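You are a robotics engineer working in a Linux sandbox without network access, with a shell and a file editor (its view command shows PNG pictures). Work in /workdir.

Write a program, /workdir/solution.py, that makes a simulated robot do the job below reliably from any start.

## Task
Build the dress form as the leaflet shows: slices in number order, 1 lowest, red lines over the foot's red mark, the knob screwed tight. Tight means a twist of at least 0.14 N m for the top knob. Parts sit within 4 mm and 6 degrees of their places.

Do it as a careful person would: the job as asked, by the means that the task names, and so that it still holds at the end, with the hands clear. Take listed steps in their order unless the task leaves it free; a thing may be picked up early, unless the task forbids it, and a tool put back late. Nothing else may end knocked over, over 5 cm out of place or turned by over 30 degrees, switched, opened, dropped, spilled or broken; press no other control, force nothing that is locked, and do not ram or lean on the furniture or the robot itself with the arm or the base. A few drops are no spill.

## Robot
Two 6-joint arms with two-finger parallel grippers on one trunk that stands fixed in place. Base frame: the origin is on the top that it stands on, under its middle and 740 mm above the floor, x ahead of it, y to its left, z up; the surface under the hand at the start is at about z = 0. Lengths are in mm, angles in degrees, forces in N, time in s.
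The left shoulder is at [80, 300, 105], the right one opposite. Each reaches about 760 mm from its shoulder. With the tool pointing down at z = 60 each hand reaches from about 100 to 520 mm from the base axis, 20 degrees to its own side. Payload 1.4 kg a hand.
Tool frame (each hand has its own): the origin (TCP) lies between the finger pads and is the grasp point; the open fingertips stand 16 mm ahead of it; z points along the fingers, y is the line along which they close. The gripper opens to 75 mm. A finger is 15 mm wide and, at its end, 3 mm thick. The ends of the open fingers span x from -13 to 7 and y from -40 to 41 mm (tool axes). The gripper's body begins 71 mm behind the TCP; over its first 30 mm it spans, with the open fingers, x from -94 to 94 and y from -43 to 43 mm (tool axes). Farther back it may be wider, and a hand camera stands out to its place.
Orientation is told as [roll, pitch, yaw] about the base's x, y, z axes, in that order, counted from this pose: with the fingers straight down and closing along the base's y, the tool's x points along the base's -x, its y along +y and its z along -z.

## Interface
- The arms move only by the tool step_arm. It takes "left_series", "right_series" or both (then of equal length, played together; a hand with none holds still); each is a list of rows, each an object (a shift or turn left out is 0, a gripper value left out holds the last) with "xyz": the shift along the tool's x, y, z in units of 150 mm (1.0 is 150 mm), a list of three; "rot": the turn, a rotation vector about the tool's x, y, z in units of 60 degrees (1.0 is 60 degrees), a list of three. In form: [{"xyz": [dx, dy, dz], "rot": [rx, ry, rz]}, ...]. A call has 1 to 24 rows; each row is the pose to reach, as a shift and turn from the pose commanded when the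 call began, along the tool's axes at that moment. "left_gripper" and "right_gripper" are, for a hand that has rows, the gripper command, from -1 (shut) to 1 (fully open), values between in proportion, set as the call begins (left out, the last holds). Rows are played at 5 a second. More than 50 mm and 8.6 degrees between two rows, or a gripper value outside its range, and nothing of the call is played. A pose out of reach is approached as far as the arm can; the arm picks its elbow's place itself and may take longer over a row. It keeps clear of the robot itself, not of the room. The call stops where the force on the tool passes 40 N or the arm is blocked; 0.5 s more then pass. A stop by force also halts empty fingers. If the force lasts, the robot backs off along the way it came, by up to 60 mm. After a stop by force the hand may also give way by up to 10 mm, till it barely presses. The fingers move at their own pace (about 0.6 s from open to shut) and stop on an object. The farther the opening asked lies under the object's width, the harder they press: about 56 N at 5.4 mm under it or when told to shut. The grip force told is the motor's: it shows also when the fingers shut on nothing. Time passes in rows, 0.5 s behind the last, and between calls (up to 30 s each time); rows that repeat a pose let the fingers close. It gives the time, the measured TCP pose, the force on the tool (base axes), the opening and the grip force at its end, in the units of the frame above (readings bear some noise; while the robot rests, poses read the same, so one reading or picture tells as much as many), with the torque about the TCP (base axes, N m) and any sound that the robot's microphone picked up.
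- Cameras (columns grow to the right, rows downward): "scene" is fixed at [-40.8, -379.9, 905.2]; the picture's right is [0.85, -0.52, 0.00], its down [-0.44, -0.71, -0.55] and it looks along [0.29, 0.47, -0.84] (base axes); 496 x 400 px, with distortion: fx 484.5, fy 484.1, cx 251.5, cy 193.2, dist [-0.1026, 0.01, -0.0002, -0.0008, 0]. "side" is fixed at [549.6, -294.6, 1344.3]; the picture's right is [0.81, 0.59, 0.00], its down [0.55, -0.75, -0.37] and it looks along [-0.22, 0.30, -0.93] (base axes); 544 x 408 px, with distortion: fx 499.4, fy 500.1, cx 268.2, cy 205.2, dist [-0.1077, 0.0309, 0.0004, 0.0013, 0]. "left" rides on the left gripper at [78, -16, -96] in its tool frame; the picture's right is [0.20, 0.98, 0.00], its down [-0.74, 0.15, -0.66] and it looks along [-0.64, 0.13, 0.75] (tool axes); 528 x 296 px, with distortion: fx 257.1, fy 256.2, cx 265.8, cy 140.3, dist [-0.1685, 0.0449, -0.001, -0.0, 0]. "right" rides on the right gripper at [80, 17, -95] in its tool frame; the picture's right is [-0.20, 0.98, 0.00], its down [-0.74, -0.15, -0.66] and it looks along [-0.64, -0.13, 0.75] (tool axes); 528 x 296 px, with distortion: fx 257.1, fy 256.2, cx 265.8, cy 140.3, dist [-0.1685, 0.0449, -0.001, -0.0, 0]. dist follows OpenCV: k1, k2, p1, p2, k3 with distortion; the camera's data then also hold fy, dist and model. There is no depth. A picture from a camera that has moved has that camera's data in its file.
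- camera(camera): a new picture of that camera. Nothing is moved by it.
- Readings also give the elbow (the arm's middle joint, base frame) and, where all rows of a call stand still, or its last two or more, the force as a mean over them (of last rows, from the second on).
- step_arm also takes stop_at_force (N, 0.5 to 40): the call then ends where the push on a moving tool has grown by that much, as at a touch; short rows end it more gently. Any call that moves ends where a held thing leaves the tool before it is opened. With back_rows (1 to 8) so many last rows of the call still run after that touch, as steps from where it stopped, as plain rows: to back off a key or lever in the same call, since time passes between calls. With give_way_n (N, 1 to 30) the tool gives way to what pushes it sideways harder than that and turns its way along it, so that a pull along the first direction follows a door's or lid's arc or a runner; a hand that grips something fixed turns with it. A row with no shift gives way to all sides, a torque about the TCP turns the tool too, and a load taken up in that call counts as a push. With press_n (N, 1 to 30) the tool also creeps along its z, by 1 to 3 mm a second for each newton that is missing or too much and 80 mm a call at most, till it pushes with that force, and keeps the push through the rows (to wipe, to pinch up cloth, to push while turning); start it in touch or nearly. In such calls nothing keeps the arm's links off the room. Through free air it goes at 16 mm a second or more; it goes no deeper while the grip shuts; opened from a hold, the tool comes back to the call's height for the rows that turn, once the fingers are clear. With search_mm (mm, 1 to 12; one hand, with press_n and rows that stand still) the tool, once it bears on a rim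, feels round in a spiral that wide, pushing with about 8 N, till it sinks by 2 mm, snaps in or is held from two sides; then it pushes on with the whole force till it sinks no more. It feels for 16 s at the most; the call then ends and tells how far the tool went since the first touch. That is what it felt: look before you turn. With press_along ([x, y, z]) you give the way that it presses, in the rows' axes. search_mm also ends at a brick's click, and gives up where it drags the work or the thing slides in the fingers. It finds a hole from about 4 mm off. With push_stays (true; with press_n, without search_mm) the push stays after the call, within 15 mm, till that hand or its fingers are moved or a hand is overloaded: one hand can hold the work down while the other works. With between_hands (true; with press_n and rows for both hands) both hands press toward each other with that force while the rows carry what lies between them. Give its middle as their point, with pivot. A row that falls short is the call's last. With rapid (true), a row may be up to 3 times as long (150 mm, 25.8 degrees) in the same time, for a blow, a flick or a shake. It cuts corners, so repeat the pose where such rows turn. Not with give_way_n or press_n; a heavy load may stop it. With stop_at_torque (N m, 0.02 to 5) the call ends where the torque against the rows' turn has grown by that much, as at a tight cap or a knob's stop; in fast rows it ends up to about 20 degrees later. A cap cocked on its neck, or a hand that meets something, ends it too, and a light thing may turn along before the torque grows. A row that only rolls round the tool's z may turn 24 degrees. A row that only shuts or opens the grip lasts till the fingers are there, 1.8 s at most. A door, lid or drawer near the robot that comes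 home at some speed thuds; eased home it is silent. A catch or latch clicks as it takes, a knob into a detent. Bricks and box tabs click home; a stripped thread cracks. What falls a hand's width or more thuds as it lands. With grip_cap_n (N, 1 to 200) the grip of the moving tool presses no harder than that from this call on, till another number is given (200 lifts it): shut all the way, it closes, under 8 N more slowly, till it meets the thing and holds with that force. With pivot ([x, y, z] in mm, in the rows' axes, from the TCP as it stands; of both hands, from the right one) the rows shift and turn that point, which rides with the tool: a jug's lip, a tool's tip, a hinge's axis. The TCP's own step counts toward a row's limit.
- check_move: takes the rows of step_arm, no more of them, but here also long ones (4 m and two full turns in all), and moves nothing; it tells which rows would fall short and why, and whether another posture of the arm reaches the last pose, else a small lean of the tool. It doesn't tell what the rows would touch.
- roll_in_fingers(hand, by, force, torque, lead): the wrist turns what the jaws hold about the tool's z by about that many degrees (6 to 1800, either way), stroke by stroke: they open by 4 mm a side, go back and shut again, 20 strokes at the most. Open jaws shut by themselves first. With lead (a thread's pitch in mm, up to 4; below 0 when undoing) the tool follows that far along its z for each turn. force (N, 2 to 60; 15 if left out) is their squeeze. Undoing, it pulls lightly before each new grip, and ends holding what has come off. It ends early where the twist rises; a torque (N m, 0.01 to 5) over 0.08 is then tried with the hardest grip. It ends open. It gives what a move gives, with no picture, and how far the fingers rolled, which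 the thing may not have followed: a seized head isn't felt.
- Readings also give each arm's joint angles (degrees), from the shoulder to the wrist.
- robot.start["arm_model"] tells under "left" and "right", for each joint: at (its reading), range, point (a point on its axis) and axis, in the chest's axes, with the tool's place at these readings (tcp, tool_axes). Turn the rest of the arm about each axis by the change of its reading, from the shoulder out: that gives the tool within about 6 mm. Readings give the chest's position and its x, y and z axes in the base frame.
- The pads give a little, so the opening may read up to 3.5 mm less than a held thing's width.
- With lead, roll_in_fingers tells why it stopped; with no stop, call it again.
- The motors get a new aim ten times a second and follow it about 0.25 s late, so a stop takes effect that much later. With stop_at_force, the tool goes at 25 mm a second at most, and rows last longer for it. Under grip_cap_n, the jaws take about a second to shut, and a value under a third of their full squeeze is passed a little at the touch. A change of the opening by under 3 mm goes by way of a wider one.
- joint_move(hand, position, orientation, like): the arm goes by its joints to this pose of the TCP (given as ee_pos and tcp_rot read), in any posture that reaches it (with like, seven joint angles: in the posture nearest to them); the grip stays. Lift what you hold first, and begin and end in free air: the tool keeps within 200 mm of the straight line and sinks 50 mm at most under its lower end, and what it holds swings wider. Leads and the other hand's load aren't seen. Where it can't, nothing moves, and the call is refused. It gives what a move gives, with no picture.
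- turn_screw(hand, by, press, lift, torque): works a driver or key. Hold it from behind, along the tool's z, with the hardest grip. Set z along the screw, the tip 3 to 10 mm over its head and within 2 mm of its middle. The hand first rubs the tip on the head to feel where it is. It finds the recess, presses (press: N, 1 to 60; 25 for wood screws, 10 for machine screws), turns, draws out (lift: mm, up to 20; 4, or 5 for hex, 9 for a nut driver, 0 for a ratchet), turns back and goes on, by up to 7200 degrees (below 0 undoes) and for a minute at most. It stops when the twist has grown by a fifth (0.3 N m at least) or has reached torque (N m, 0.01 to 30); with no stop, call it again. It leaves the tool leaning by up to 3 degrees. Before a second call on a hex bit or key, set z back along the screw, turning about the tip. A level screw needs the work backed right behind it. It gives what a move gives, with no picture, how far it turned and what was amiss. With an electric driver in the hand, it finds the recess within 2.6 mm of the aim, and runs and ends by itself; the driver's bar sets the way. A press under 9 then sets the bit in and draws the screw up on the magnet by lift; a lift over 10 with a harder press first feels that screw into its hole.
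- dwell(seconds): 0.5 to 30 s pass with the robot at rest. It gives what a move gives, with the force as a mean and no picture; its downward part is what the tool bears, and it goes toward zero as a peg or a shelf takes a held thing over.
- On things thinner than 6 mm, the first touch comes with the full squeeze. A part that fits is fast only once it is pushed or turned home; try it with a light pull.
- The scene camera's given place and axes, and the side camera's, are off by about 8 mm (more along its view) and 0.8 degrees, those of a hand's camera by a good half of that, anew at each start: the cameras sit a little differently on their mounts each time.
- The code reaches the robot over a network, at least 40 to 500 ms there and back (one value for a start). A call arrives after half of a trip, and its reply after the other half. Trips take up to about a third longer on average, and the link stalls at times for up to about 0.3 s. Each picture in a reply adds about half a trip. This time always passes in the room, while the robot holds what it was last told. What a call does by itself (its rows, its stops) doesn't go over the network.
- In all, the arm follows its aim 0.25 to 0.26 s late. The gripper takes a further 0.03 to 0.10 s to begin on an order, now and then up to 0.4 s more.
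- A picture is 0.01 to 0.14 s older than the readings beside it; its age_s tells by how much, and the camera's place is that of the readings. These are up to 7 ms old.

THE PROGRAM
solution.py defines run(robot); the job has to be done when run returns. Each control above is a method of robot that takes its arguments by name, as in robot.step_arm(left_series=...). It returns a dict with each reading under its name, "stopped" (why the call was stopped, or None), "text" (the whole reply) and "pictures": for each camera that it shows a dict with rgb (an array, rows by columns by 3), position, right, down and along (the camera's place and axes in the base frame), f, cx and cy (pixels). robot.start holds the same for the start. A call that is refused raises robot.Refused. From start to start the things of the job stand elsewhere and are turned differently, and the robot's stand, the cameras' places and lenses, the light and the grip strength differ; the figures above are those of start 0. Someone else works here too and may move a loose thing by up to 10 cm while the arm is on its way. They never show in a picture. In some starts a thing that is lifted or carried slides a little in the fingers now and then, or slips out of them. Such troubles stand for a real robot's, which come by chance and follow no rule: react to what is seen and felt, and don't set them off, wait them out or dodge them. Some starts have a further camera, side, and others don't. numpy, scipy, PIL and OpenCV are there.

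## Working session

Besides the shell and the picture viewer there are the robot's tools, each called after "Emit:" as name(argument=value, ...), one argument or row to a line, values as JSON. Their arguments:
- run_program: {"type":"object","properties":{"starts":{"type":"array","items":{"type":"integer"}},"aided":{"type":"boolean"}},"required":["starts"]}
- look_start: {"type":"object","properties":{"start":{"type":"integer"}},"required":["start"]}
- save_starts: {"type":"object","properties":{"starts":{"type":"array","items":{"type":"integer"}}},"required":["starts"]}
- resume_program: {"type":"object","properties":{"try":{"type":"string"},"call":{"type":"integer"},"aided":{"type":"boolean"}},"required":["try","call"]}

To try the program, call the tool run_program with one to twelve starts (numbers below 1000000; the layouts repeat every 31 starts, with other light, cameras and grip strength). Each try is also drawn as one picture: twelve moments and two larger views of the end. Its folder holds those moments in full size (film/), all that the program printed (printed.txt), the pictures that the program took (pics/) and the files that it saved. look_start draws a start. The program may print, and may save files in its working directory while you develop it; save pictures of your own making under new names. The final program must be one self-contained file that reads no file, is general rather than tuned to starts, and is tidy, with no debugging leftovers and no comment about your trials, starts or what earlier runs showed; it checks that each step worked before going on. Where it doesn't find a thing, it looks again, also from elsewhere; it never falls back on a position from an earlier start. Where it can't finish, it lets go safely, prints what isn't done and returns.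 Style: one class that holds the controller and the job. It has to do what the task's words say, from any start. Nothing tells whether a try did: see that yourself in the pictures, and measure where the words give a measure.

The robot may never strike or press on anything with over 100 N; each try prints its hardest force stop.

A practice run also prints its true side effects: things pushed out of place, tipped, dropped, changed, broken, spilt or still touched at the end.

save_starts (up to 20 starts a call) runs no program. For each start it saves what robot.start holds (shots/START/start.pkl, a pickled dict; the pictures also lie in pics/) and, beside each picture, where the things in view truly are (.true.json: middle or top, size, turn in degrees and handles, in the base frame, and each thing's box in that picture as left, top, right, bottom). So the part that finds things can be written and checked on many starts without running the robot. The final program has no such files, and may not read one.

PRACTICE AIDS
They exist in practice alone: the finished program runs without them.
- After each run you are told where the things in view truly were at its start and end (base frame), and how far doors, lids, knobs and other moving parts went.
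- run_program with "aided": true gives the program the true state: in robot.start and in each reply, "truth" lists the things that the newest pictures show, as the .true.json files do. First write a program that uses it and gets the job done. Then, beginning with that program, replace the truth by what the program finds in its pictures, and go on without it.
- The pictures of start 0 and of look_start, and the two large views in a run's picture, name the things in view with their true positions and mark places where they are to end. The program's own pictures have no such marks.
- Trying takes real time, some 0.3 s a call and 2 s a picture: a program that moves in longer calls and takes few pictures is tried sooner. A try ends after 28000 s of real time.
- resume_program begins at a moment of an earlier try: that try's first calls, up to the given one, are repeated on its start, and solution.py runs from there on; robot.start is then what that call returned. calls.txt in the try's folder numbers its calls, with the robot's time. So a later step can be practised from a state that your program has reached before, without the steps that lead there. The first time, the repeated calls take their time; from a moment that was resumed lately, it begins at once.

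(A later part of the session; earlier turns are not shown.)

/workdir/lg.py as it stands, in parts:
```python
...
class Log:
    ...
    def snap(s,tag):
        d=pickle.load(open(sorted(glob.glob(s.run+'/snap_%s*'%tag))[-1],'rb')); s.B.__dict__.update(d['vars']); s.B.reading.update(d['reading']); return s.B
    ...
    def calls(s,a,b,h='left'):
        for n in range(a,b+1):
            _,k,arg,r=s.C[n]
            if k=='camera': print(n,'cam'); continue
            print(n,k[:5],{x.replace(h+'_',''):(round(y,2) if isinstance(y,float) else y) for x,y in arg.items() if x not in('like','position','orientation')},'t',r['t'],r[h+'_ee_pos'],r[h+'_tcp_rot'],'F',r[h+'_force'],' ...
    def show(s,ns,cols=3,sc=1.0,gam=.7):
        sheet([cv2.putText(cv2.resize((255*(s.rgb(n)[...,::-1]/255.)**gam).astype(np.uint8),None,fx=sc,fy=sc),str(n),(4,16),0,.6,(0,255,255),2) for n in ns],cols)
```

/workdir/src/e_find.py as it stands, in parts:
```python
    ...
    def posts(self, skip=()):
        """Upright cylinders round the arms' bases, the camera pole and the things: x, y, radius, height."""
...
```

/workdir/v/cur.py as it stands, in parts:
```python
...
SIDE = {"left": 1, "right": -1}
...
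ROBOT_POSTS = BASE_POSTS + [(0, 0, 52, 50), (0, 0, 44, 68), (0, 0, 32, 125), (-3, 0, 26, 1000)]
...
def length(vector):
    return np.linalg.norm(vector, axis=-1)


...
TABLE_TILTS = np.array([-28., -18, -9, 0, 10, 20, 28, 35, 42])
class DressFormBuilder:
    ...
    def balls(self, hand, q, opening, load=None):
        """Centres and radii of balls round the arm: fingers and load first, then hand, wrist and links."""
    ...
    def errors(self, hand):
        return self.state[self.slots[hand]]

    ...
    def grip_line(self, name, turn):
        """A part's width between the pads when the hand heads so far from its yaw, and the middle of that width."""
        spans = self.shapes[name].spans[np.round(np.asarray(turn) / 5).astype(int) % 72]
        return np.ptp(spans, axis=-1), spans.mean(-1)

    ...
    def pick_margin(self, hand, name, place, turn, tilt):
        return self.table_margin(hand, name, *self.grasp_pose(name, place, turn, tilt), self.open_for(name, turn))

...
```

Emit:
run_program(
  starts=[12,33,40,42,44,46,47,48,49,51],
  aided=true,
)

```text
start 12: the program ran to its end; ended at 1625 s after 837 calls; force stops 0; side effects: none; picture: runs/028_start12/film.png
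truly, at the start (base frame, mm): dress form foot middle [119.0, 153.0, 125.0], turned -162.0 degrees; turned stem middle [350.0, 252.0, 16.0], turned 133.0 degrees; hem plate middle [483.0, 495.0, 5.0], turned 11.0 degrees; number one slice middle [283.0, 58.0, 9.0], turned -3.0 degrees; number two slice middle [175.0, 329.0, 9.0], turned -82.0 degrees; number three slice middle [359.0, 531.0, 9.0], turned 139.0 degrees; number four slice middle [173.0, 424.0, 9.0], turned -174.0 degrees; number five slice middle [370.0, 402.0, 9.0], turned -114.0 degrees; number six slice middle [131.0, -41.0, 9.0], turned 30.0 degrees; number seven slice middle [361.0, -31.0, 9.0], turned 171.0 degrees; number eight slice middle [415.0, 64.0, 9.0], turned 80.0 degrees; number nine slice middle [430.0, 193.0, 9.0], turned -107.0 degrees; pale neck middle [255.0, 279.0, 9.0], turned -39.0 degrees; brass collar middle [448.0, -49.0, 5.0], turned -7.0 degrees; top knob middle [272.0, 221.0, 14.0], turned -150.0 degrees; peg rail middle [330.0, -262.0, 22.0], turned 0.0 degrees
truly, at the end (base frame, mm): dress form foot middle [164.0, 83.0, 125.0], turned 123.0 degrees; turned stem middle [164.0, 83.0, 36.0], turned 82.0 degrees; hem plate middle [163.0, 83.0, 56.0], turned -78.0 degrees; number one slice middle [163.0, 82.0, 69.0], turned 126.0 degrees; number two slice middle [163.0, 82.0, 86.0], turned 127.0 degrees; number three slice middle [163.0, 83.0, 103.0], turned 128.0 degrees; number four slice middle [164.0, 83.0, 120.0], turned 127.0 degrees; number five slice middle [165.0, 84.0, 137.0], turned 126.0 degrees; number six slice middle [167.0, 85.0, 154.0], turned 123.0 degrees; number seven slice middle [166.0, 85.0, 171.0], turned 124.0 degrees; number eight slice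 middle [166.0, 84.0, 188.0], turned 123.0 degrees; number nine slice middle [163.0, 83.0, 205.0], turned 125.0 degrees; pale neck middle [164.0, 83.0, 222.0], turned -146.0 degrees; brass collar middle [164.0, 83.0, 236.0], turned -43.0 degrees; top knob middle [164.0, 83.0, 255.0], turned 126.0 degrees; stepped cheek middle [305.0, -615.0, 84.0], turned -90.0 degrees
found 15 missing set() hands ['left', 'right'] off {}
the hem plate is not where it was; trying again
the slice 2 can't be made out in the fingers; trying again
  !call 225 stopped in row 1 (left hand): the held thing left the tool; the comman []
the slice 2 slipped out of the fingers; trying again
  !call 407 None ["row 1 (row 1: the arm would meet the robot's body; short by 3.0 mm and"]
the right arm was stopped; trying again
  !call 408 None ["row 1 (row 1: the arm would meet the robot's body; short by 35.0 mm an"]
The dress form is built and its knob is tight.
picks/blocks  set:0/0 stm:1/0 hee:2/0 sl1:2/0 sl2:3/0 sl3:2/0 sl4:2/0 sl5:1/0 sl6:3/0 sl7:1/0 sl8:1/0 sl9:1/0 nek:1/0 cor:1/0 fib:1/0 calls 837 t 1625.1 twists [0.01, 0.01, 0.13, 0.2, 0.38]

start 33: the program ran to its end; ended at 1575 s after 947 calls; force stops 0; side effects: none; picture: runs/028_start33/film.png
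truly, at the start (base frame, mm): dress form foot middle [306.0, 42.0, 125.0], turned -86.0 degrees; turned stem middle [209.0, -56.0, 16.0], turned 96.0 degrees; hem plate middle [407.0, 298.0, 5.0], turned -71.0 degrees; number one slice middle [354.0, -91.0, 9.0], turned 10.0 degrees; number two slice middle [422.0, 81.0, 9.0], turned 93.0 degrees; number three slice middle [149.0, 64.0, 9.0], turned -104.0 degrees; number four slice middle [240.0, 242.0, 9.0], turned 176.0 degrees; number five slice middle [202.0, -128.0, 9.0], turned -171.0 degrees; number six slice middle [448.0, -133.0, 9.0], turned -93.0 degrees; number seven slice middle [197.0, -247.0, 9.0], turned -14.0 degrees; number eight slice middle [349.0, 207.0, 9.0], turned 179.0 degrees; number nine slice middle [240.0, 163.0, 9.0], turned -23.0 degrees; pale neck middle [443.0, -236.0, 9.0], turned 103.0 degrees; brass collar middle [504.0, -59.0, 5.0], turned -14.0 degrees; top knob middle [570.0, -235.0, 14.0], turned -64.0 degrees; peg rail middle [330.0, -326.0, 22.0], turned 0.0 degrees
truly, at the end (base frame, mm): dress form foot middle [305.0, 46.0, 125.0], turned -130.0 degrees; turned stem middle [305.0, 46.0, 36.0], turned 104.0 degrees; hem plate middle [304.0, 46.0, 56.0], turned -3.0 degrees; number one slice middle [306.0, 45.0, 69.0], turned -130.0 degrees; number two slice middle [306.0, 46.0, 86.0], turned -130.0 degrees; number three slice middle [305.0, 45.0, 103.0], turned -130.0 degrees; number four slice middle [304.0, 46.0, 120.0], turned -129.0 degrees; number five slice middle [304.0, 47.0, 137.0], turned -130.0 degrees; number six slice middle [302.0, 48.0, 154.0], turned -130.0 degrees; number seven slice middle [302.0, 48.0, 171.0], turned -130.0 degrees; number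 eight slice middle [303.0, 47.0, 188.0], turned -132.0 degrees; number nine slice middle [305.0, 45.0, 205.0], turned -131.0 degrees; pale neck middle [304.0, 46.0, 222.0], turned 137.0 degrees; brass collar middle [304.0, 46.0, 236.0], turned 2.0 degrees; top knob middle [305.0, 46.0, 255.0], turned -24.0 degrees; reel stand base middle [310.0, -640.0, 9.0], turned -90.0 degrees
found 15 missing set() hands ['left', 'right'] off {}
  !call 322 stopped in row 6 (right hand): the held thing left the tool; the comma []
the slice 6 slipped out of the fingers; trying again
  !call 468 stopped in row 4 (left hand): the held thing left the tool; the comman []
the slice 9 slipped out of the fingers; trying again
  !call 501 stopped in row 4 (left hand): the held thing left the tool; the comman []
the slice 9 slipped out of the fingers; trying again
  !call 529 stopped in row 4 (left hand): the held thing left the tool; the comman []
the slice 9 can't be made out in the fingers; trying again
the slice 9 slipped out of the fingers; trying again
The dress form is built and its knob is tight.
picks/blocks  set:0/0 stm:1/0 hee:2/0 sl1:2/0 sl2:2/0 sl3:1/0 sl4:2/0 sl5:1/0 sl6:3/0 sl7:2/0 sl8:2/0 sl9:5/0 nek:1/0 cor:1/0 fib:1/0 calls 947 t 1574.8 twists [0.06, 0.09, 0.13, 0.17, 0.37]

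start 40: the program ran to its end; ended at 1909 s after 972 calls; force stops 0; side effects: none; picture: runs/028_start40/film.png
truly, at the start (base frame, mm): dress form foot middle [178.0, 39.0, 125.0], turned 74.0 degrees; turned stem middle [425.0, 93.0, 16.0], turned 160.0 degrees; hem plate middle [476.0, 248.0, 5.0], turned 92.0 degrees; number one slice middle [367.0, -69.0, 9.0], turned -94.0 degrees; number two slice middle [373.0, 281.0, 9.0], turned 113.0 degrees; number three slice middle [152.0, 177.0, 9.0], turned 149.0 degrees; number four slice middle [235.0, 271.0, 9.0], turned 166.0 degrees; number five slice middle [334.0, 25.0, 9.0], turned -89.0 degrees; number six slice middle [443.0, -224.0, 9.0], turned 168.0 degrees; number seven slice middle [273.0, -120.0, 9.0], turned -62.0 degrees; number eight slice middle [323.0, 174.0, 9.0], turned 11.0 degrees; number nine slice middle [434.0, 162.0, 9.0], turned 175.0 degrees; pale neck middle [473.0, 36.0, 9.0], turned -171.0 degrees; brass collar middle [177.0, -118.0, 5.0], turned -149.0 degrees; top knob middle [397.0, 35.0, 14.0], turned -109.0 degrees; peg rail middle [330.0, -326.0, 22.0], turned 0.0 degrees
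truly, at the end (base frame, mm): dress form foot middle [200.0, 60.0, 125.0], turned 7.0 degrees; turned stem middle [200.0, 60.0, 36.0], turned 92.0 degrees; hem plate middle [200.0, 60.0, 56.0], turned 87.0 degrees; number one slice middle [199.0, 61.0, 69.0], turned 8.0 degrees; number two slice middle [200.0, 61.0, 86.0], turned 7.0 degrees; number three slice middle [200.0, 60.0, 103.0], turned 7.0 degrees; number four slice middle [200.0, 59.0, 120.0], turned 10.0 degrees; number five slice middle [200.0, 58.0, 137.0], turned 7.0 degrees; number six slice middle [200.0, 56.0, 154.0], turned 7.0 degrees; number seven slice middle [200.0, 56.0, 171.0], turned 4.0 degrees; number eight slice middle [200.0, 57.0, 188.0], turned 3.0 degrees; number nine slice middle [200.0, 60.0, 205.0], turned 4.0 degrees; pale neck middle [200.0, 60.0, 222.0], turned -9.0 degrees; brass collar middle [200.0, 60.0, 236.0], turned 134.0 degrees; top knob middle [200.0, 60.0, 255.0], turned -151.0 degrees; folded yellow t-shirt middle [316.0, 501.0, 30.0], turned -89.0 degrees
found 15 missing set() hands ['left', 'right'] off {}
  !call 182 stopped in row 13 (left hand): the held thing left the tool; the comma []
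the slice 2 slipped out of the fingers; trying again
the slice 8 is not where it was; trying again
the neck is not where it was; trying again
The dress form is built and its knob is tight.
picks/blocks  set:0/0 stm:1/0 hee:2/0 sl1:2/0 sl2:2/0 sl3:2/0 sl4:2/0 sl5:2/0 sl6:2/0 sl7:2/0 sl8:3/0 sl9:2/0 nek:3/0 cor:1/0 fib:1/0 calls 972 t 1908.5 twists [0.04, 0.11, 0.17, 0.19, 0.35]

start 42: the program ran to its end; ended at 1405 s after 872 calls; force stops 0; side effects: none; picture: runs/028_start42/film.png
truly, at the start (base frame, mm): dress form foot middle [319.0, 25.0, 125.0], turned -86.0 degrees; turned stem middle [230.0, 327.0, 16.0], turned -49.0 degrees; hem plate middle [464.0, 248.0, 5.0], turned 27.0 degrees; number one slice middle [487.0, -215.0, 9.0], turned 56.0 degrees; number two slice middle [378.0, 285.0, 9.0], turned -99.0 degrees; number three slice middle [157.0, 173.0, 9.0], turned 107.0 degrees; number four slice middle [249.0, 222.0, 9.0], turned -175.0 degrees; number five slice middle [271.0, -207.0, 9.0], turned 21.0 degrees; number six slice middle [183.0, -60.0, 9.0], turned -38.0 degrees; number seven slice middle [143.0, -176.0, 9.0], turned 78.0 degrees; number eight slice middle [325.0, 141.0, 9.0], turned 171.0 degrees; number nine slice middle [457.0, 59.0, 9.0], turned -145.0 degrees; pale neck middle [306.0, -144.0, 9.0], turned 84.0 degrees; brass collar middle [429.0, -48.0, 5.0], turned 127.0 degrees; top knob middle [285.0, -67.0, 14.0], turned -143.0 degrees; peg rail middle [330.0, -326.0, 22.0], turned 0.0 degrees
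truly, at the end (base frame, mm): dress form foot middle [323.0, 40.0, 125.0], turned 105.0 degrees; turned stem middle [323.0, 40.0, 36.0], turned -40.0 degrees; hem plate middle [323.0, 41.0, 56.0], turned -58.0 degrees; number one slice middle [322.0, 40.0, 69.0], turned 104.0 degrees; number two slice middle [322.0, 40.0, 86.0], turned 106.0 degrees; number three slice middle [322.0, 40.0, 103.0], turned 106.0 degrees; number four slice middle [323.0, 40.0, 120.0], turned 106.0 degrees; number five slice middle [324.0, 41.0, 137.0], turned 108.0 degrees; number six slice middle [326.0, 42.0, 154.0], turned 107.0 degrees; number seven slice middle [326.0, 42.0, 171.0], turned 108.0 degrees; number eight slice middle [325.0, 41.0, 188.0], turned 107.0 degrees; number nine slice middle [322.0, 40.0, 205.0], turned 107.0 degrees; pale neck middle [323.0, 41.0, 222.0], turned 50.0 degrees; brass collar middle [323.0, 41.0, 236.0], turned 132.0 degrees; top knob middle [323.0, 40.0, 255.0], turned 154.0 degrees; folded yellow t-shirt middle [316.0, 501.0, 30.0], turned -89.0 degrees
found 15 missing set() hands ['left', 'right'] off {}
the slice 3 can't be made out in the fingers; trying again
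  !call 242 stopped in row 1 (right hand): the held thing left the tool; the comma []
the slice 3 slipped out of the fingers; trying again
The dress form is built and its knob is tight.
picks/blocks  set:0/0 stm:2/0 hee:1/0 sl1:2/0 sl2:1/0 sl3:3/0 sl4:2/0 sl5:2/0 sl6:2/0 sl7:1/0 sl8:1/0 sl9:1/0 nek:1/0 cor:1/1 fib:1/0 calls 872 t 1405.0 twists [0.24, 0.19, 0.07, 0.35, 0.3]

start 44: the program ran to its end; ended at 1432 s after 782 calls; force stops 0; side effects: none; picture: runs/028_start44/film.png
truly, at the start (base frame, mm): dress form foot middle [305.0, 450.0, 125.0], turned -90.0 degrees; turned stem middle [307.0, 677.0, 16.0], turned 121.0 degrees; hem plate middle [398.0, 691.0, 5.0], turned -128.0 degrees; number one slice middle [418.0, 243.0, 9.0], turned 131.0 degrees; number two slice middle [215.0, 736.0, 9.0], turned -150.0 degrees; number three slice middle [423.0, 439.0, 9.0], turned -19.0 degrees; number four slice middle [214.0, 609.0, 9.0], turned 160.0 degrees; number five slice middle [225.0, 321.0, 9.0], turned -128.0 degrees; number six slice middle [191.0, 433.0, 9.0], turned 108.0 degrees; number seven slice middle [217.0, 151.0, 9.0], turned 88.0 degrees; number eight slice middle [360.0, 585.0, 9.0], turned -169.0 degrees; number nine slice middle [470.0, 518.0, 9.0], turned 5.0 degrees; pale neck middle [329.0, 231.0, 9.0], turned 1.0 degrees; brass collar middle [385.0, 351.0, 5.0], turned 16.0 degrees; top knob middle [504.0, 388.0, 14.0], turned 0.0 degrees; name bar middle [455.0, -240.0, 11.0], turned -90.0 degrees
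truly, at the end (base frame, mm): dress form foot middle [300.0, 453.0, 125.0], turned -140.0 degrees; turned stem middle [300.0, 453.0, 36.0], turned 73.0 degrees; hem plate middle [300.0, 453.0, 56.0], turned -159.0 degrees; number one slice middle [301.0, 452.0, 69.0], turned -140.0 degrees; number two slice middle [301.0, 452.0, 86.0], turned -140.0 degrees; number three slice middle [300.0, 453.0, 103.0], turned -141.0 degrees; number four slice middle [299.0, 454.0, 120.0], turned -141.0 degrees; number five slice middle [299.0, 454.0, 137.0], turned -140.0 degrees; number six slice middle [297.0, 456.0, 154.0], turned -140.0 degrees; number seven slice middle [298.0, 456.0, 171.0], turned -139.0 degrees; number eight slice middle [298.0, 455.0, 188.0], turned -140.0 degrees; number nine slice middle [300.0, 453.0, 205.0], turned -140.0 degrees; pale neck middle [299.0, 454.0, 222.0], turned 30.0 degrees; brass collar middle [299.0, 454.0, 236.0], turned 26.0 degrees; top knob middle [300.0, 453.0, 255.0], turned 13.0 degrees; stepped cheek middle [305.0, -467.0, 84.0], turned -90.0 degrees
found 15 missing set() hands ['left', 'right'] off {}
the stem is not where it was; trying again
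  !call 364 stopped in row 4 (left hand): the held thing left the tool; the comman []
the slice 9 can't be made out in the fingers; trying again
the slice 9 slipped out of the fingers; trying again
  !call 390 stopped in row 4 (left hand): the held thing left the tool; the comman []
the slice 9 slipped out of the fingers; trying again
The dress form is built and its knob is tight.
picks/blocks  set:0/0 stm:2/0 hee:1/0 sl1:1/0 sl2:2/0 sl3:2/0 sl4:1/0 sl5:1/0 sl6:2/0 sl7:1/0 sl8:1/0 sl9:4/0 nek:1/0 cor:1/0 fib:1/0 calls 782 t 1432.2 twists [0.06, 0.12, 0.19, 0.24, 0.35]

start 46: the program ran to its end; ended at 1557 s after 854 calls; force stops 0; side effects: none; picture: runs/028_start46/film.png
truly, at the start (base frame, mm): dress form foot middle [287.0, -65.0, 125.0], turned 173.0 degrees; turned stem middle [166.0, 277.0, 16.0], turned -79.0 degrees; hem plate middle [465.0, 292.0, 5.0], turned 54.0 degrees; number one slice middle [447.0, -45.0, 9.0], turned -161.0 degrees; number two slice middle [463.0, 150.0, 9.0], turned 61.0 degrees; number three slice middle [111.0, -32.0, 9.0], turned -99.0 degrees; number four slice middle [260.0, 269.0, 9.0], turned -176.0 degrees; number five slice middle [134.0, 83.0, 9.0], turned 27.0 degrees; number six slice middle [447.0, -241.0, 9.0], turned 149.0 degrees; number seven slice middle [310.0, 101.0, 9.0], turned -179.0 degrees; number eight slice middle [355.0, 213.0, 9.0], turned -63.0 degrees; number nine slice middle [156.0, 183.0, 9.0], turned 46.0 degrees; pale neck middle [416.0, -168.0, 9.0], turned 159.0 degrees; brass collar middle [412.0, 43.0, 5.0], turned -51.0 degrees; top knob middle [191.0, -57.0, 14.0], turned 55.0 degrees; peg rail middle [330.0, -326.0, 22.0], turned 0.0 degrees
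truly, at the end (base frame, mm): dress form foot middle [285.0, -62.0, 125.0], turned -162.0 degrees; turned stem middle [285.0, -62.0, 36.0], turned 60.0 degrees; hem plate middle [285.0, -63.0, 56.0], turned -34.0 degrees; number one slice middle [286.0, -63.0, 69.0], turned -161.0 degrees; number two slice middle [285.0, -64.0, 86.0], turned -161.0 degrees; number three slice middle [285.0, -63.0, 103.0], turned -161.0 degrees; number four slice middle [285.0, -62.0, 120.0], turned -160.0 degrees; number five slice middle [284.0, -61.0, 137.0], turned -161.0 degrees; number six slice middle [284.0, -58.0, 154.0], turned -161.0 degrees; number seven slice middle [284.0, -60.0, 171.0], turned -162.0 degrees; number eight slice middle [284.0, -60.0, 188.0], turned -162.0 degrees; number nine slice middle [285.0, -63.0, 205.0], turned -161.0 degrees; pale neck middle [285.0, -62.0, 222.0], turned 176.0 degrees; brass collar middle [285.0, -63.0, 236.0], turned -122.0 degrees; top knob middle [285.0, -62.0, 255.0], turned 55.0 degrees; folded yellow t-shirt middle [316.0, 501.0, 30.0], turned -89.0 degrees
found 15 missing set() hands ['left', 'right'] off {}
the slice 5 is not where it was; trying again
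The dress form is built and its knob is tight.
picks/blocks  set:0/0 stm:2/0 hee:2/0 sl1:2/0 sl2:2/0 sl3:2/0 sl4:2/0 sl5:3/0 sl6:1/0 sl7:1/0 sl8:2/0 sl9:2/0 nek:1/0 cor:1/0 fib:1/0 calls 854 t 1557.3 twists [0.06, 0.05, 0.19, 0.29, 0.33]

start 47: the program ran to its end; ended at 1446 s after 781 calls; force stops 0; side effects: none; picture: runs/028_start47/film.png
truly, at the start (base frame, mm): dress form foot middle [348.0, 42.0, 125.0], turned -89.0 degrees; turned stem middle [247.0, 156.0, 16.0], turned -169.0 degrees; hem plate middle [357.0, 323.0, 5.0], turned -148.0 degrees; number one slice middle [341.0, -76.0, 9.0], turned 6.0 degrees; number two slice middle [470.0, 294.0, 9.0], turned 6.0 degrees; number three slice middle [126.0, 65.0, 9.0], turned -164.0 degrees; number four slice middle [310.0, 240.0, 9.0], turned -166.0 degrees; number five slice middle [163.0, 229.0, 9.0], turned 74.0 degrees; number six slice middle [466.0, 28.0, 9.0], turned 175.0 degrees; number seven slice middle [435.0, -98.0, 9.0], turned 100.0 degrees; number eight slice middle [410.0, 169.0, 9.0], turned 86.0 degrees; number nine slice middle [202.0, -79.0, 9.0], turned -114.0 degrees; pale neck middle [110.0, -93.0, 9.0], turned 159.0 degrees; brass collar middle [349.0, -250.0, 5.0], turned 132.0 degrees; top knob middle [508.0, -130.0, 14.0], turned -84.0 degrees; peg rail middle [330.0, -326.0, 22.0], turned 0.0 degrees
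truly, at the end (base frame, mm): dress form foot middle [350.0, 41.0, 125.0], turned -68.0 degrees; turned stem middle [350.0, 41.0, 36.0], turned -136.0 degrees; hem plate middle [349.0, 41.0, 56.0], turned 78.0 degrees; number one slice middle [351.0, 41.0, 69.0], turned -68.0 degrees; number two slice middle [351.0, 42.0, 86.0], turned -67.0 degrees; number three slice middle [350.0, 41.0, 103.0], turned -67.0 degrees; number four slice middle [350.0, 41.0, 120.0], turned -68.0 degrees; number five slice middle [349.0, 41.0, 137.0], turned -67.0 degrees; number six slice middle [346.0, 40.0, 154.0], turned -66.0 degrees; number seven slice middle [347.0, 40.0, 171.0], turned -66.0 degrees; number eight slice middle [348.0, 41.0, 188.0], turned -67.0 degrees; number nine slice middle [351.0, 42.0, 205.0], turned -67.0 degrees; pale neck middle [350.0, 41.0, 222.0], turned -164.0 degrees; brass collar middle [350.0, 41.0, 236.0], turned 131.0 degrees; top knob middle [350.0, 41.0, 255.0], turned -42.0 degrees; reel stand base middle [310.0, -640.0, 9.0], turned -90.0 degrees
found 15 missing set() hands ['left', 'right'] off {}
the slice 1 is not where it was; trying again
The dress form is built and its knob is tight.
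picks/blocks  set:0/0 stm:1/0 hee:1/0 sl1:2/0 sl2:1/0 sl3:2/0 sl4:2/0 sl5:2/0 sl6:2/0 sl7:2/0 sl8:2/0 sl9:1/0 nek:1/0 cor:1/0 fib:2/0 calls 781 t 1445.7 twists [0.04, 0.04, 0.14, 0.29, 0.3]

start 48: the program ran to its end; ended at 855 s after 497 calls; force stops 0; side effects: none; picture: runs/028_start48/film.png
truly, at the start (base frame, mm): dress form foot middle [354.0, 53.0, 125.0], turned -84.0 degrees; turned stem middle [470.0, 193.0, 16.0], turned 32.0 degrees; hem plate middle [438.0, 279.0, 5.0], turned 157.0 degrees; number one slice middle [243.0, -72.0, 9.0], turned 88.0 degrees; number two slice middle [347.0, 288.0, 9.0], turned 71.0 degrees; number three slice middle [133.0, 108.0, 9.0], turned 161.0 degrees; number four slice middle [238.0, 178.0, 9.0], turned 177.0 degrees; number five slice middle [120.0, -52.0, 9.0], turned -80.0 degrees; number six slice middle [420.0, -156.0, 9.0], turned 69.0 degrees; number seven slice middle [198.0, -215.0, 9.0], turned -167.0 degrees; number eight slice middle [364.0, 159.0, 9.0], turned 172.0 degrees; number nine slice middle [146.0, 265.0, 9.0], turned -87.0 degrees; pale neck middle [338.0, -143.0, 9.0], turned -22.0 degrees; brass collar middle [511.0, -227.0, 5.0], turned 177.0 degrees; top knob middle [221.0, 42.0, 14.0], turned 117.0 degrees; peg rail middle [330.0, -326.0, 22.0], turned 0.0 degrees
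truly, at the end (base frame, mm): dress form foot middle [358.0, 53.0, 125.0], turned -57.0 degrees; turned stem middle [358.0, 53.0, 36.0], turned 0.0 degrees; hem plate middle [358.0, 52.0, 56.0], turned 122.0 degrees; number one slice middle [359.0, 53.0, 69.0], turned -56.0 degrees; number two slice middle [359.0, 53.0, 86.0], turned -57.0 degrees; number three slice middle [359.0, 53.0, 103.0], turned -56.0 degrees; number four slice middle [358.0, 53.0, 120.0], turned -56.0 degrees; number five slice middle [357.0, 52.0, 137.0], turned -56.0 degrees; number six slice middle [355.0, 50.0, 154.0], turned -56.0 degrees; number seven slice middle [356.0, 51.0, 171.0], turned -55.0 degrees; number eight slice middle [357.0, 51.0, 188.0], turned -54.0 degrees; number nine slice middle [146.0, 265.0, 9.0], turned -87.0 degrees; pale neck middle [338.0, -143.0, 9.0], turned -22.0 degrees; brass collar middle [511.0, -227.0, 5.0], turned 177.0 degrees; top knob middle [221.0, 42.0, 14.0], turned 117.0 degrees; folded yellow t-shirt middle [316.0, 501.0, 30.0], turned -89.0 degrees
found 15 missing set() hands ['left', 'right'] off {}
  !call 410 stopped in row 10 (left hand): the held thing left the tool; the comma []
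the slice 8 slipped out of the fingers; trying again
  !call 470 None ["row 11 (row 11: the arm would meet the robot's body; short by 7.0 mm a"]
  !call 475 None ["row 2 (row 2: the arm would meet the robot's body; short by 11.0 mm an"]
the left arm was stopped; trying again
  !call 479 None ["row 2 (row 2: the arm would meet the robot's body; short by 12.0 mm an"]
the left arm was stopped; trying again
  !call 483 None ["row 2 (row 2: the arm would meet the robot's body; short by 12.0 mm an"]
the left arm was stopped; trying again
the left arm was stopped; trying again
the left arm was stopped; trying again
Stopped: the left arm was stopped. Not done: slice 9, neck, collar, knob.
picks/blocks  set:0/0 stm:1/0 hee:1/0 sl1:2/0 sl2:1/0 sl3:2/0 sl4:2/0 sl5:1/0 sl6:2/0 sl7:2/0 sl8:3/0 calls 497 t 855.1 twists []

start 49: the program ran to its end; ended at 1554 s after 836 calls; force stops 0; side effects: none; picture: runs/028_start49/film.png
truly, at the start (base frame, mm): dress form foot middle [204.0, 53.0, 125.0], turned -1.0 degrees; turned stem middle [491.0, 282.0, 16.0], turned 148.0 degrees; hem plate middle [386.0, 327.0, 5.0], turned -91.0 degrees; number one slice middle [347.0, -216.0, 9.0], turned 69.0 degrees; number two slice middle [375.0, 249.0, 9.0], turned -180.0 degrees; number three slice middle [173.0, 168.0, 9.0], turned 9.0 degrees; number four slice middle [267.0, 282.0, 9.0], turned -178.0 degrees; number five slice middle [442.0, -150.0, 9.0], turned -55.0 degrees; number six slice middle [285.0, -110.0, 9.0], turned 12.0 degrees; number seven slice middle [364.0, 44.0, 9.0], turned 92.0 degrees; number eight slice middle [337.0, 160.0, 9.0], turned 169.0 degrees; number nine slice middle [458.0, 65.0, 9.0], turned 57.0 degrees; pale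 neck middle [143.0, -128.0, 9.0], turned 112.0 degrees; brass collar middle [552.0, -240.0, 5.0], turned 119.0 degrees; top knob middle [299.0, 31.0, 14.0], turned -100.0 degrees; peg rail middle [330.0, -326.0, 22.0], turned 0.0 degrees
truly, at the end (base frame, mm): dress form foot middle [211.0, 63.0, 125.0], turned -62.0 degrees; turned stem middle [211.0, 63.0, 36.0], turned 80.0 degrees; hem plate middle [212.0, 63.0, 56.0], turned 102.0 degrees; number one slice middle [212.0, 64.0, 69.0], turned -62.0 degrees; number two slice middle [213.0, 63.0, 86.0], turned -62.0 degrees; number three slice middle [212.0, 63.0, 103.0], turned -63.0 degrees; number four slice middle [211.0, 62.0, 120.0], turned -62.0 degrees; number five slice middle [210.0, 62.0, 137.0], turned -62.0 degrees; number six slice middle [208.0, 61.0, 154.0], turned -62.0 degrees; number seven slice middle [209.0, 61.0, 171.0], turned -62.0 degrees; number eight slice middle [210.0, 62.0, 188.0], turned -61.0 degrees; number nine slice middle [212.0, 63.0, 205.0], turned -62.0 degrees; pale neck middle [211.0, 63.0, 222.0], turned 105.0 degrees; brass collar middle [211.0, 62.0, 236.0], turned -108.0 degrees; top knob middle [211.0, 63.0, 255.0], turned -55.0 degrees; folded yellow t-shirt middle [316.0, 501.0, 30.0], turned -89.0 degrees
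found 15 missing set() hands ['left', 'right'] off {}
the collar slipped out of the fingers; trying again
  !call 494 stopped in row 1 (left hand): the held thing left the tool; the comman []
The dress form is built and its knob is tight.
picks/blocks  set:0/0 stm:1/0 hee:1/0 sl1:2/0 sl2:2/0 sl3:1/0 sl4:2/0 sl5:1/0 sl6:1/0 sl7:2/0 sl8:2/0 sl9:2/0 nek:1/0 cor:3/0 fib:1/0 calls 836 t 1553.8 twists [0.08, 0.18, 0.2, 0.28, 0.37]

start 51: the program ran to its end; ended at 1354 s after 844 calls; force stops 0; side effects: none; picture: runs/028_start51/film.png
truly, at the start (base frame, mm): dress form foot middle [299.0, -24.0, 125.0], turned 165.0 degrees; turned stem middle [336.0, 141.0, 16.0], turned 137.0 degrees; hem plate middle [327.0, 336.0, 5.0], turned -167.0 degrees; number one slice middle [449.0, -239.0, 9.0], turned -126.0 degrees; number two slice middle [149.0, 115.0, 9.0], turned -93.0 degrees; number three slice middle [258.0, 145.0, 9.0], turned -82.0 degrees; number four slice middle [256.0, 249.0, 9.0], turned 169.0 degrees; number five slice middle [483.0, -67.0, 9.0], turned -69.0 degrees; number six slice middle [327.0, -210.0, 9.0], turned 0.0 degrees; number seven slice middle [231.0, -160.0, 9.0], turned -87.0 degrees; number eight slice middle [386.0, 232.0, 9.0], turned 148.0 degrees; number nine slice middle [410.0, 101.0, 9.0], turned -80.0 degrees; pale neck middle [379.0, -121.0, 9.0], turned -15.0 degrees; brass collar middle [164.0, -33.0, 5.0], turned -137.0 degrees; top knob middle [488.0, 89.0, 14.0], turned -178.0 degrees; peg rail middle [330.0, -326.0, 22.0], turned 0.0 degrees
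truly, at the end (base frame, mm): dress form foot middle [303.0, -19.0, 125.0], turned -179.0 degrees; turned stem middle [304.0, -19.0, 36.0], turned 110.0 degrees; hem plate middle [304.0, -18.0, 56.0], turned 85.0 degrees; number one slice middle [303.0, -21.0, 69.0], turned -178.0 degrees; number two slice middle [304.0, -20.0, 86.0], turned -178.0 degrees; number three slice middle [303.0, -20.0, 103.0], turned -178.0 degrees; number four slice middle [303.0, -18.0, 120.0], turned -179.0 degrees; number five slice middle [303.0, -18.0, 137.0], turned -178.0 degrees; number six slice middle [303.0, -15.0, 154.0], turned -178.0 degrees; number seven slice middle [303.0, -16.0, 171.0], turned -178.0 degrees; number eight slice middle [303.0, -17.0, 188.0], turned -178.0 degrees; number nine slice middle [304.0, -20.0, 205.0], turned -178.0 degrees; pale neck middle [303.0, -19.0, 222.0], turned -20.0 degrees; brass collar middle [303.0, -19.0, 236.0], turned -174.0 degrees; top knob middle [303.0, -19.0, 255.0], turned 133.0 degrees; folded yellow t-shirt middle [316.0, 501.0, 30.0], turned -89.0 degrees
found 15 missing set() hands ['left', 'right'] off {}
The dress form is built and its knob is tight.
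picks/blocks  set:0/0 stm:1/0 hee:2/0 sl1:2/0 sl2:1/0 sl3:2/0 sl4:2/0 sl5:2/0 sl6:2/0 sl7:2/0 sl8:2/0 sl9:1/5 nek:1/0 cor:1/0 fib:1/0 calls 844 t 1354.1 twists [0.17, 0.2, 0.28, 0.2, 0.32]
```

```bash
cd /workdir; tail -32 runs/028_start48/detail.txt | cut -c1-170; python3 - <<'E'
from lg import *
L=Log('028_start48'); L.calls(466,490)
for n in range(466,498):
    r=L.C[n][3]
    if L.C[n][1]!='camera': print(n,r.get('by'),r['left_joint angles'],r['left_elbow'],[r[k] for k in r if 'reach' in k])
L=Log('028_start12'); L.calls(403,411,'right')
for n in range(403,411):
    r=L.C[n][3]
    if L.C[n][1]!='camera': print(n,r.get('by'),r['right_joint angles'],r['right_elbow'],[r[k] for k in r if 'reach' in k])
E
```

```text
454    load sc 0.71 ag 0.79 moved [ 2.5 -0.2  1.7] [-3.8 -0.5  3.3] tilt 5.4 true 6 w 48.4
456    load sc 0.72 ag 0.75 moved [ 1.5 -0.2  1.9] [-4.7  0.   3.3] tilt 5.9 true 6 w 47.2
456    see foot None
456    see slice 6 None
456    see slice 7 None
456    see rod sc 0.70 ag 0.68 su 1.6 sh 0.11 [-0.8 -0.3 -0.6  0.3 -0.7 -0.2] 
458    load sc 0.72 ag 0.78 moved [-0.  0.  0.] [-0.1  0.   0.1] tilt 0.1 true 0 w 47.2
458    see foot None
458    see slice 6 None
458    see slice 7 None
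458    see rod sc 0.71 ag 0.75 su 1.5 sh 0.15 [ 0.1  0.9  0.6 -0.  -0.  -0.3] 
463    settle 4 1.2
464    lower 238 (0, 0, 0) True [ 1.2  0.6 -0.4]
465    lower 223 (0, 0, 0) True [0.3 0.8 1.3]
466    lower 182 (0, 0, 0) True [0.9 0.6 1. ]
469    see foot None
469    see slice 7 None
469    see slice 8 sc 0.69 ag 0.77 su 2.3 sh 0.73 [ 0.5 -1.3 -0.4 -0.   0.2 -0.4] 
469    see rod sc 0.72 ag 0.56 su 7.3 sh 0.35 [-0.8  2.3 -0.1  0.1 -0.2  0.2] BAD
469 ===== slice 9
469 pick left slice 9 0 -18.0 [139.7 263.4 273.4]
474    see slice 9 sc 0.64 ag 0.81 su 1.7 sh 1.00 [ 0.6 -0.7 -1.4  0.7 -0.4 -0.6] 
475 pick left slice 9 0 -18.0 [140.2 263.9 273.8]
478    see slice 9 sc 0.64 ag 0.82 su 1.4 sh 1.00 [-0.2 -0.2 -0.9  0.6 -0.6 -0.2] 
479 pick left slice 9 0 -18.0 [140.  264.  273.8]
482    see slice 9 sc 0.63 ag 0.81 su 1.2 sh 1.00 [ 0.   0.  -0.3  0.5 -0.6 -0.4] 
483 pick left slice 9 0 -18.0 [140.1 263.9 274. ]
486    see slice 9 sc 0.64 ag 0.82 su 1.0 sh 1.00 [-0.1  0.1 -0.4  0.5 -0.5  0.1] 
487 pick left slice 9 0 -18.0 [140.  263.7 273.8]
490    see slice 9 sc 0.63 ag 0.82 su 0.8 sh 1.00 [-0.   0.  -0.3  0.5 -0.3 -0.2] 
491 pick left slice 9 0 -18.0 [140.1 263.6 273.9]
494    see slice 9 sc 0.64 ag 0.82 su 1.1 sh 1.00 [-0.2 -0.1 -0.   0.5 -0.5 -0.2] 
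466 step_ {} t 800.5 [357.1, 51.8, 212.9] [-14.5, -35.4, -42.7] F [0.9, -0.7, 0.3] w 47.2 
467 step_ {'gripper': 0.87, 'grip_cap_n': 200} t 802.1 [356.8, 52.1, 213.1] [-14.5, -35.4, -42.7] F [1.9, -1.3, 0.6] w 70.0 
468 step_ {} t 803.9 [345.2, 88.1, 261.4] [-14.4, -35.2, -42.7] F [1.4, -0.5, 1.8] w 70.0 
469 cam
470 step_ {'gripper': 0.62} t 811.7 [142.2, 237.3, 75.2] [2.5, 14.5, -82.6] F [0.8, 1.8, -0.3] w 60.8 
471 step_ {} t 812.9 [142.5, 239.2, 104.1] [2.3, 14.7, -82.9] F [-0.6, 0.3, -0.8] w 60.8 
472 step_ {'gripper': 0.62} t 813.7 [141.5, 242.7, 74.7] [2.1, 15.9, -83.9] F [0.7, -0.4, 1.1] w 60.8 
473 joint {'hand': 'left'} t 814.5 [140.9, 243.6, 73.9] [2.2, 16.1, -83.8] F [0.2, 1.2, 1.0] w 60.8 
474 cam
475 step_ {} t 815.9 [140.5, 246.3, 65.3] [2.2, 16.2, -83.8] F [-0.4, 0.3, -0.2] w 60.8 
476 step_ {'gripper': 0.62} t 819.6 [141.2, 245.1, 72.3] [2.4, 16.1, -83.3] F [-1.1, 0.1, -0.4] w 60.8 
477 joint {'hand': 'left'} t 820.4 [141.7, 244.8, 73.2] [2.3, 16.0, -83.3] F [-0.3, -0.6, -1.1] w 60.8 
478 cam
479 step_ {} t 821.9 [140.4, 247.8, 65.5] [2.2, 16.1, -83.3] F [-1.2, -1.0, 0.8] w 60.8 
480 step_ {'gripper': 0.62} t 825.8 [141.4, 243.7, 72.0] [2.4, 16.4, -83.7] F [0.1, 1.3, 0.1] w 60.8 
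481 joint {'hand': 'left'} t 826.6 [141.2, 244.5, 73.0] [2.3, 16.5, -83.6] F [0.1, -0.6, -0.7] w 60.8 
482 cam
483 step_ {} t 828.1 [140.7, 247.2, 65.0] [2.2, 16.4, -83.6] F [-0.2, -1.4, 0.5] w 60.8 
484 step_ {'gripper': 0.62} t 831.7 [141.6, 245.6, 73.0] [2.5, 15.8, -83.2] F [0.3, 0.1, -1.7] w 60.8 
485 joint {'hand': 'left'} t 832.5 [141.6, 244.6, 73.3] [2.2, 16.4, -83.3] F [-0.5, 1.3, -0.8] w 60.8 
486 cam
487 step_ {} t 833.9 [141.6, 246.6, 64.0] [2.2, 16.2, -83.5] F [0.0, -0.1, -0.9] w 60.8 
488 step_ {'gripper': 0.62} t 838.0 [142.4, 246.6, 72.6] [2.2, 16.4, -83.6] F [-0.6, 0.3, -0.3] w 60.8 
489 joint {'hand': 'left'} t 838.9 [141.2, 245.1, 73.4] [2.3, 16.4, -83.6] F [0.8, 0.3, -1.1] w 60.8 
490 cam
466 slide [32.2, 6.8, 0.0, 82.2, 58.4, 69.6, -9.1] [103.0, 272.9, 367.0] []
467 grip [32.2, 6.7, 0.0, 82.2, 58.5, 69.6, -9.1] [103.0, 272.9, 367.0] []
468 slide [27.7, 5.1, 0.0, 71.8, 72.1, 67.4, -13.2] [99.0, 280.0, 367.9] []
470 travel [59.7, -17.4, 0.0, 134.8, 75.0, 97.9, -22.3] [30.1, 351.2, 357.0] ["row 11 (row 11: the arm would meet the robot's body; short by 7.0 mm and 2.0 degrees)"]
471 rise [59.4, -18.8, 0.0, 129.2, 82.2, 98.0, -23.0] [27.0, 356.1, 355.1] []
472 travel [59.7, -17.3, 0.0, 135.5, 75.5, 98.4, -23.5] [29.9, 351.2, 357.0] []
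473 None [60.0, -17.3, 0.0, 135.7, 75.5, 98.5, -23.1] [30.8, 351.1, 357.1] []
475 slide [59.6, -17.3, 0.0, 137.8, 73.4, 98.6, -23.5] [30.1, 350.0, 356.9] ["row 2 (row 2: the arm would meet the robot's body; short by 11.0 mm and 0.0 degrees)"]
476 travel [59.4, -17.5, 0.0, 136.3, 75.0, 98.6, -23.2] [30.0, 350.9, 357.1] []
477 None [59.3, -17.5, 0.0, 136.0, 75.3, 98.6, -23.3] [30.0, 350.9, 357.1] []
479 slide [59.1, -17.6, 0.0, 137.9, 73.5, 98.6, -23.5] [28.9, 351.1, 356.9] ["row 2 (row 2: the arm would meet the robot's body; short by 12.0 mm and 0.0 degrees)"]
480 travel [59.9, -16.9, 0.0, 136.1, 75.0, 98.7, -23.0] [31.9, 348.9, 357.9] []
481 None [59.7, -17.0, 0.0, 135.9, 75.4, 98.7, -23.1] [31.0, 349.8, 356.9] []
483 slide [59.4, -17.1, 0.0, 137.9, 73.4, 98.7, -23.4] [31.0, 349.8, 356.9] ["row 2 (row 2: the arm would meet the robot's body; short by 12.0 mm and 0.0 degrees)"]
484 travel [59.2, -17.9, 0.0, 136.2, 75.2, 98.6, -23.3] [28.9, 353.0, 356.0] []
485 None [59.4, -17.0, 0.0, 135.8, 75.4, 98.6, -23.1] [30.9, 349.2, 358.0] []
487 slide [59.0, -17.0, 0.0, 138.0, 73.0, 98.7, -23.7] [30.0, 349.0, 357.2] ["row 2 (row 2: the arm would meet the robot's body; short by 10.0 mm and 0.0 degrees)"]
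488 travel [58.9, -17.4, 0.0, 136.2, 75.2, 98.7, -23.9] [30.0, 349.9, 356.8] []
489 None [59.6, -17.4, 0.0, 136.0, 75.5, 98.7, -23.2] [30.2, 351.1, 357.1] []
491 slide [59.2, -17.4, 0.0, 137.7, 73.5, 98.7, -23.6] [30.2, 351.1, 357.1] ["row 1 (row 1: the arm would meet the robot's body; short by 3.0 mm and 0.0 degrees)"]
492 travel [59.5, -17.4, 0.0, 136.1, 75.5, 98.7, -23.4] [30.2, 351.1, 357.1] []
493 None [59.5, -17.4, 0.0, 136.0, 75.4, 98.7, -23.4] [30.2, 351.1, 357.1] []
495 slide [59.2, -17.4, 0.0, 138.0, 73.4, 98.7, -23.6] [30.2, 351.1, 357.1] ["row 2 (row 2: the arm would meet the robot's body; short by 11.0 mm and 0.0 degrees)"]
496 travel [-60.0, -5.3, 0.0, 70.1, 60.3, 90.2, -0.3] [58.1, 296.1, 368.1] []
497 None [-59.9, -5.3, 0.0, 70.1, 60.1, 90.1, -0.1] [58.1, 296.1, 368.1] []
403 cam
404 step_ {} t 852.9 [98.5, 7.6, 63.6] [7.8, -18.8, 26.3] F [0.3, 0.3, -0.1] w 70.2 
405 cam
406 step_ {} t 855.3 [100.7, 2.0, 42.3] [7.3, -18.3, 26.3] F [-3.1, -7.0, 8.0] w 69.8 
407 step_ {} t 856.3 [100.9, 2.2, 42.0] [7.2, -18.3, 26.4] F [-1.4, -8.7, 10.2] w 69.6 
408 step_ {} t 862.3 [101.5, 2.1, 41.5] [7.2, -18.3, 26.3] F [-1.7, -8.7, 8.7] w 69.8 
409 step_ {} t 863.7 [101.9, 5.2, 56.9] [6.5, -17.8, 26.7] F [0.4, -0.9, -0.3] w 70.2 
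410 step_ {} t 869.2 [243.9, -608.5, 338.0] [-0.1, -54.8, -59.9] F [0.4, -0.9, 2.4] w 70.2 
411 joint {'hand': 'right'} t 870.3 [243.2, -615.9, 353.2] [0.1, -55.1, -60.2] F [-0.2, 1.4, -2.3] w 70.2 
404 slide [82.3, -0.2, 0.0, 118.8, 44.1, 100.9, 53.1] [63.1, -281.0, 368.8] []
406 slide [81.6, 0.7, 0.0, 122.9, 39.8, 100.5, 52.5] [62.8, -277.2, 369.1] []
407 slide [81.6, 0.8, 0.0, 122.9, 39.7, 100.6, 52.5] [62.8, -277.2, 369.1] ["row 1 (row 1: the arm would meet the robot's body; short by 3.0 mm and 0.0 degrees)"]
408 travel [81.5, 0.9, 0.0, 122.8, 39.7, 100.6, 52.5] [64.1, -275.9, 369.0] ["row 1 (row 1: the arm would meet the robot's body; short by 35.0 mm and 4.0 degrees)"]
409 rise [81.5, 1.1, 0.0, 118.8, 44.2, 100.6, 52.3] [64.1, -275.2, 369.0] []
410 travel [-58.8, -8.2, 0.0, 76.6, 56.8, 91.0, 0.6] [51.0, -285.1, 366.0] []
```

```bash
cd /workdir; cat > t34.py <<'E'
from lg import *
L=Log('028_start48'); B=L.snap('slice9'); name='slice 9'; place=B.state[B.slots[name]]; print(place,B.snags)
np.set_printoptions(precision=0)
T=np.array([-50,-42,-35,*TABLE_TILTS,50,58])
print(T)
for hand in SIDE:
    print(hand,B.errors(hand)[:18].round(1).tolist())
    for turn in range(0,360,15):
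        m=B.pick_margin(hand,name,place,turn,T)
        if m.max()>-40: print(turn,'w%.0f'%B.grip_line(name,turn)[0],np.maximum(m,-99))
q=np.delete(L.C[475][3]['left_joint angles'],2)
c,r=B.balls('left',q,61); posts=np.array(ROBOT_POSTS)
d=np.hypot(np.maximum(length(c[:,None,:2]-posts[:,:2])-posts[:,2],0),np.maximum(c[:,None,2]-posts[:,3],0))-r[:,None]
for k in np.argsort(d[:-9].min(1))[:5]: print(k,c[k],r[k],d[k].argmin(),d[k].min())
s=(length(c[:-9,None]-c[None,-5:])-r[-5:])-r[:-9,None]; print('self',s.min(),np.unravel_index(s.argmin(),s.shape))
L.show([474,478],2,1.5)
E
python3 t34.py
```

```text
[139.71 263.42 273.39] {'left': [array([ 17.33,   8.53, 104.44,  60.99,  89.17,  -7.83])], 'right': []}
[-50. -42. -35. -28. -18.  -9.   0.  10.  20.  28.  35.  42.  50.  58.]
left [-0.7, 0.5, -0.3, 2.3, -1.2, -3.3, -8.6, -2.9, 10.6, -0.2, -0.2, -0.2, 5.5, -1.3, -3.8, 0.3, -0.9, 0.0]
0 w43 [-17. -20. -19. -16. -13. -16. -19. -19. -19. -99. -99. -99. -99. -99.]
15 w46 [-16. -22. -26. -28. -25. -18. -16. -19. -19. -99. -99. -99. -99. -99.]
30 w53 [-20. -22. -31. -38. -41. -38. -33. -20. -20. -99. -99. -99. -99. -99.]
45 w64 [-45. -30. -30. -40. -52. -54. -56. -44. -35. -99. -99. -99. -99. -99.]
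60 w78 [-19. -18. -25. -34. -45. -48. -53. -47. -54. -55. -99. -99. -99. -99.]
75 w86 [-19. -17. -16. -23. -29. -29. -29. -24. -20. -20. -99. -99. -99. -99.]
90 w87 [-23. -23. -20. -11. -12. -10. -12. -19. -19. -99. -99. -99. -99. -99.]
105 w86 [-27. -23. -19. -10.  -6.  -8. -15. -19. -19. -99. -99. -99. -99. -99.]
120 w78 [-37. -20. -18. -12. -13. -16. -18. -19. -19. -99. -99. -99. -99. -99.]
135 w64 [-36. -23. -20. -16. -16. -17. -19. -19. -19. -99. -99. -99. -99. -99.]
150 w53 [-35. -23. -20. -16. -19. -19. -19. -19. -19. -99. -99. -99. -99. -99.]
165 w46 [-35. -23. -20. -19. -19. -19. -19. -19. -99. -99. -99. -99. -99. -99.]
180 w43 [-34. -23. -20. -19. -19. -22. -21. -99. -99. -99. -99. -99. -99. -99.]
195 w46 [-34. -27. -27. -31. -35. -34. -27. -99. -99. -99. -99. -99. -99. -99.]
210 w53 [-35. -37. -99. -99. -99. -99. -99. -99. -99. -99. -99. -99. -99. -99.]
225 w64 [-37. -99. -99. -99. -99. -99. -99. -99. -99. -99. -99. -99. -99. -99.]
270 w87 [-36. -99. -99. -99. -99. -99. -99. -99. -99. -99. -99. -99. -99. -99.]
285 w86 [-31. -31. -34. -99. -99. -99. -28. -99. -99. -99. -99. -99. -99. -99.]
300 w78 [-31. -23. -23. -25. -26. -26. -24. -99. -99. -99. -99. -99. -99. -99.]
315 w64 [-31. -23. -20. -20. -19. -19. -19. -19. -99. -99. -99. -99. -99. -99.]
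330 w53 [-23. -20. -19. -17. -19. -19. -19. -19. -99. -99. -99. -99. -99. -99.]
345 w46 [-20. -20. -16. -16. -16. -19. -19. -19. -19. -99. -99. -99. -99. -99.]
right [0.2, 0.6, -0.2, -2.6, -1.0, -3.9, -3.7, 1.8, 2.4, -0.3, 0.0, 0.2, -9.8, -2.0, 1.8, -0.1, -0.9, 0.0]
150 w53 [-99. -99. -99. -99. -99. -99. -99. -99. -99. -99. -41. -39. -34. -27.]
165 w46 [-99. -99. -99. -99. -99. -99. -99. -99. -99. -99. -36. -29. -21. -23.]
180 w43 [-99. -99. -99. -99. -99. -99. -99. -99. -99. -99. -29. -20. -14. -23.]
195 w46 [-99. -99. -99. -99. -99. -99. -99. -99. -99. -99. -20. -14. -13. -23.]
210 w53 [-99. -99. -99. -99. -99. -99. -99. -99. -99. -99. -99.  -9.  -9. -23.]
225 w64 [-99. -99. -99. -99. -99. -99. -99. -99. -99. -99. -99. -99.  -7. -23.]
15 [110. 254.  62.] 4.0 0 -3.1044298149037957
13 [109. 257.  54.] 3.0 0 -3.0
17 [110. 249.  71.] 6.0 0 -1.758351683950167
19 [110. 243.  83.] 9.0 0 -0.05381662271081211
14 [110. 250.  52.] 3.0 0 0.49688156079734824
self 1.883632323834675 (np.int64(30), np.int64(3))
```

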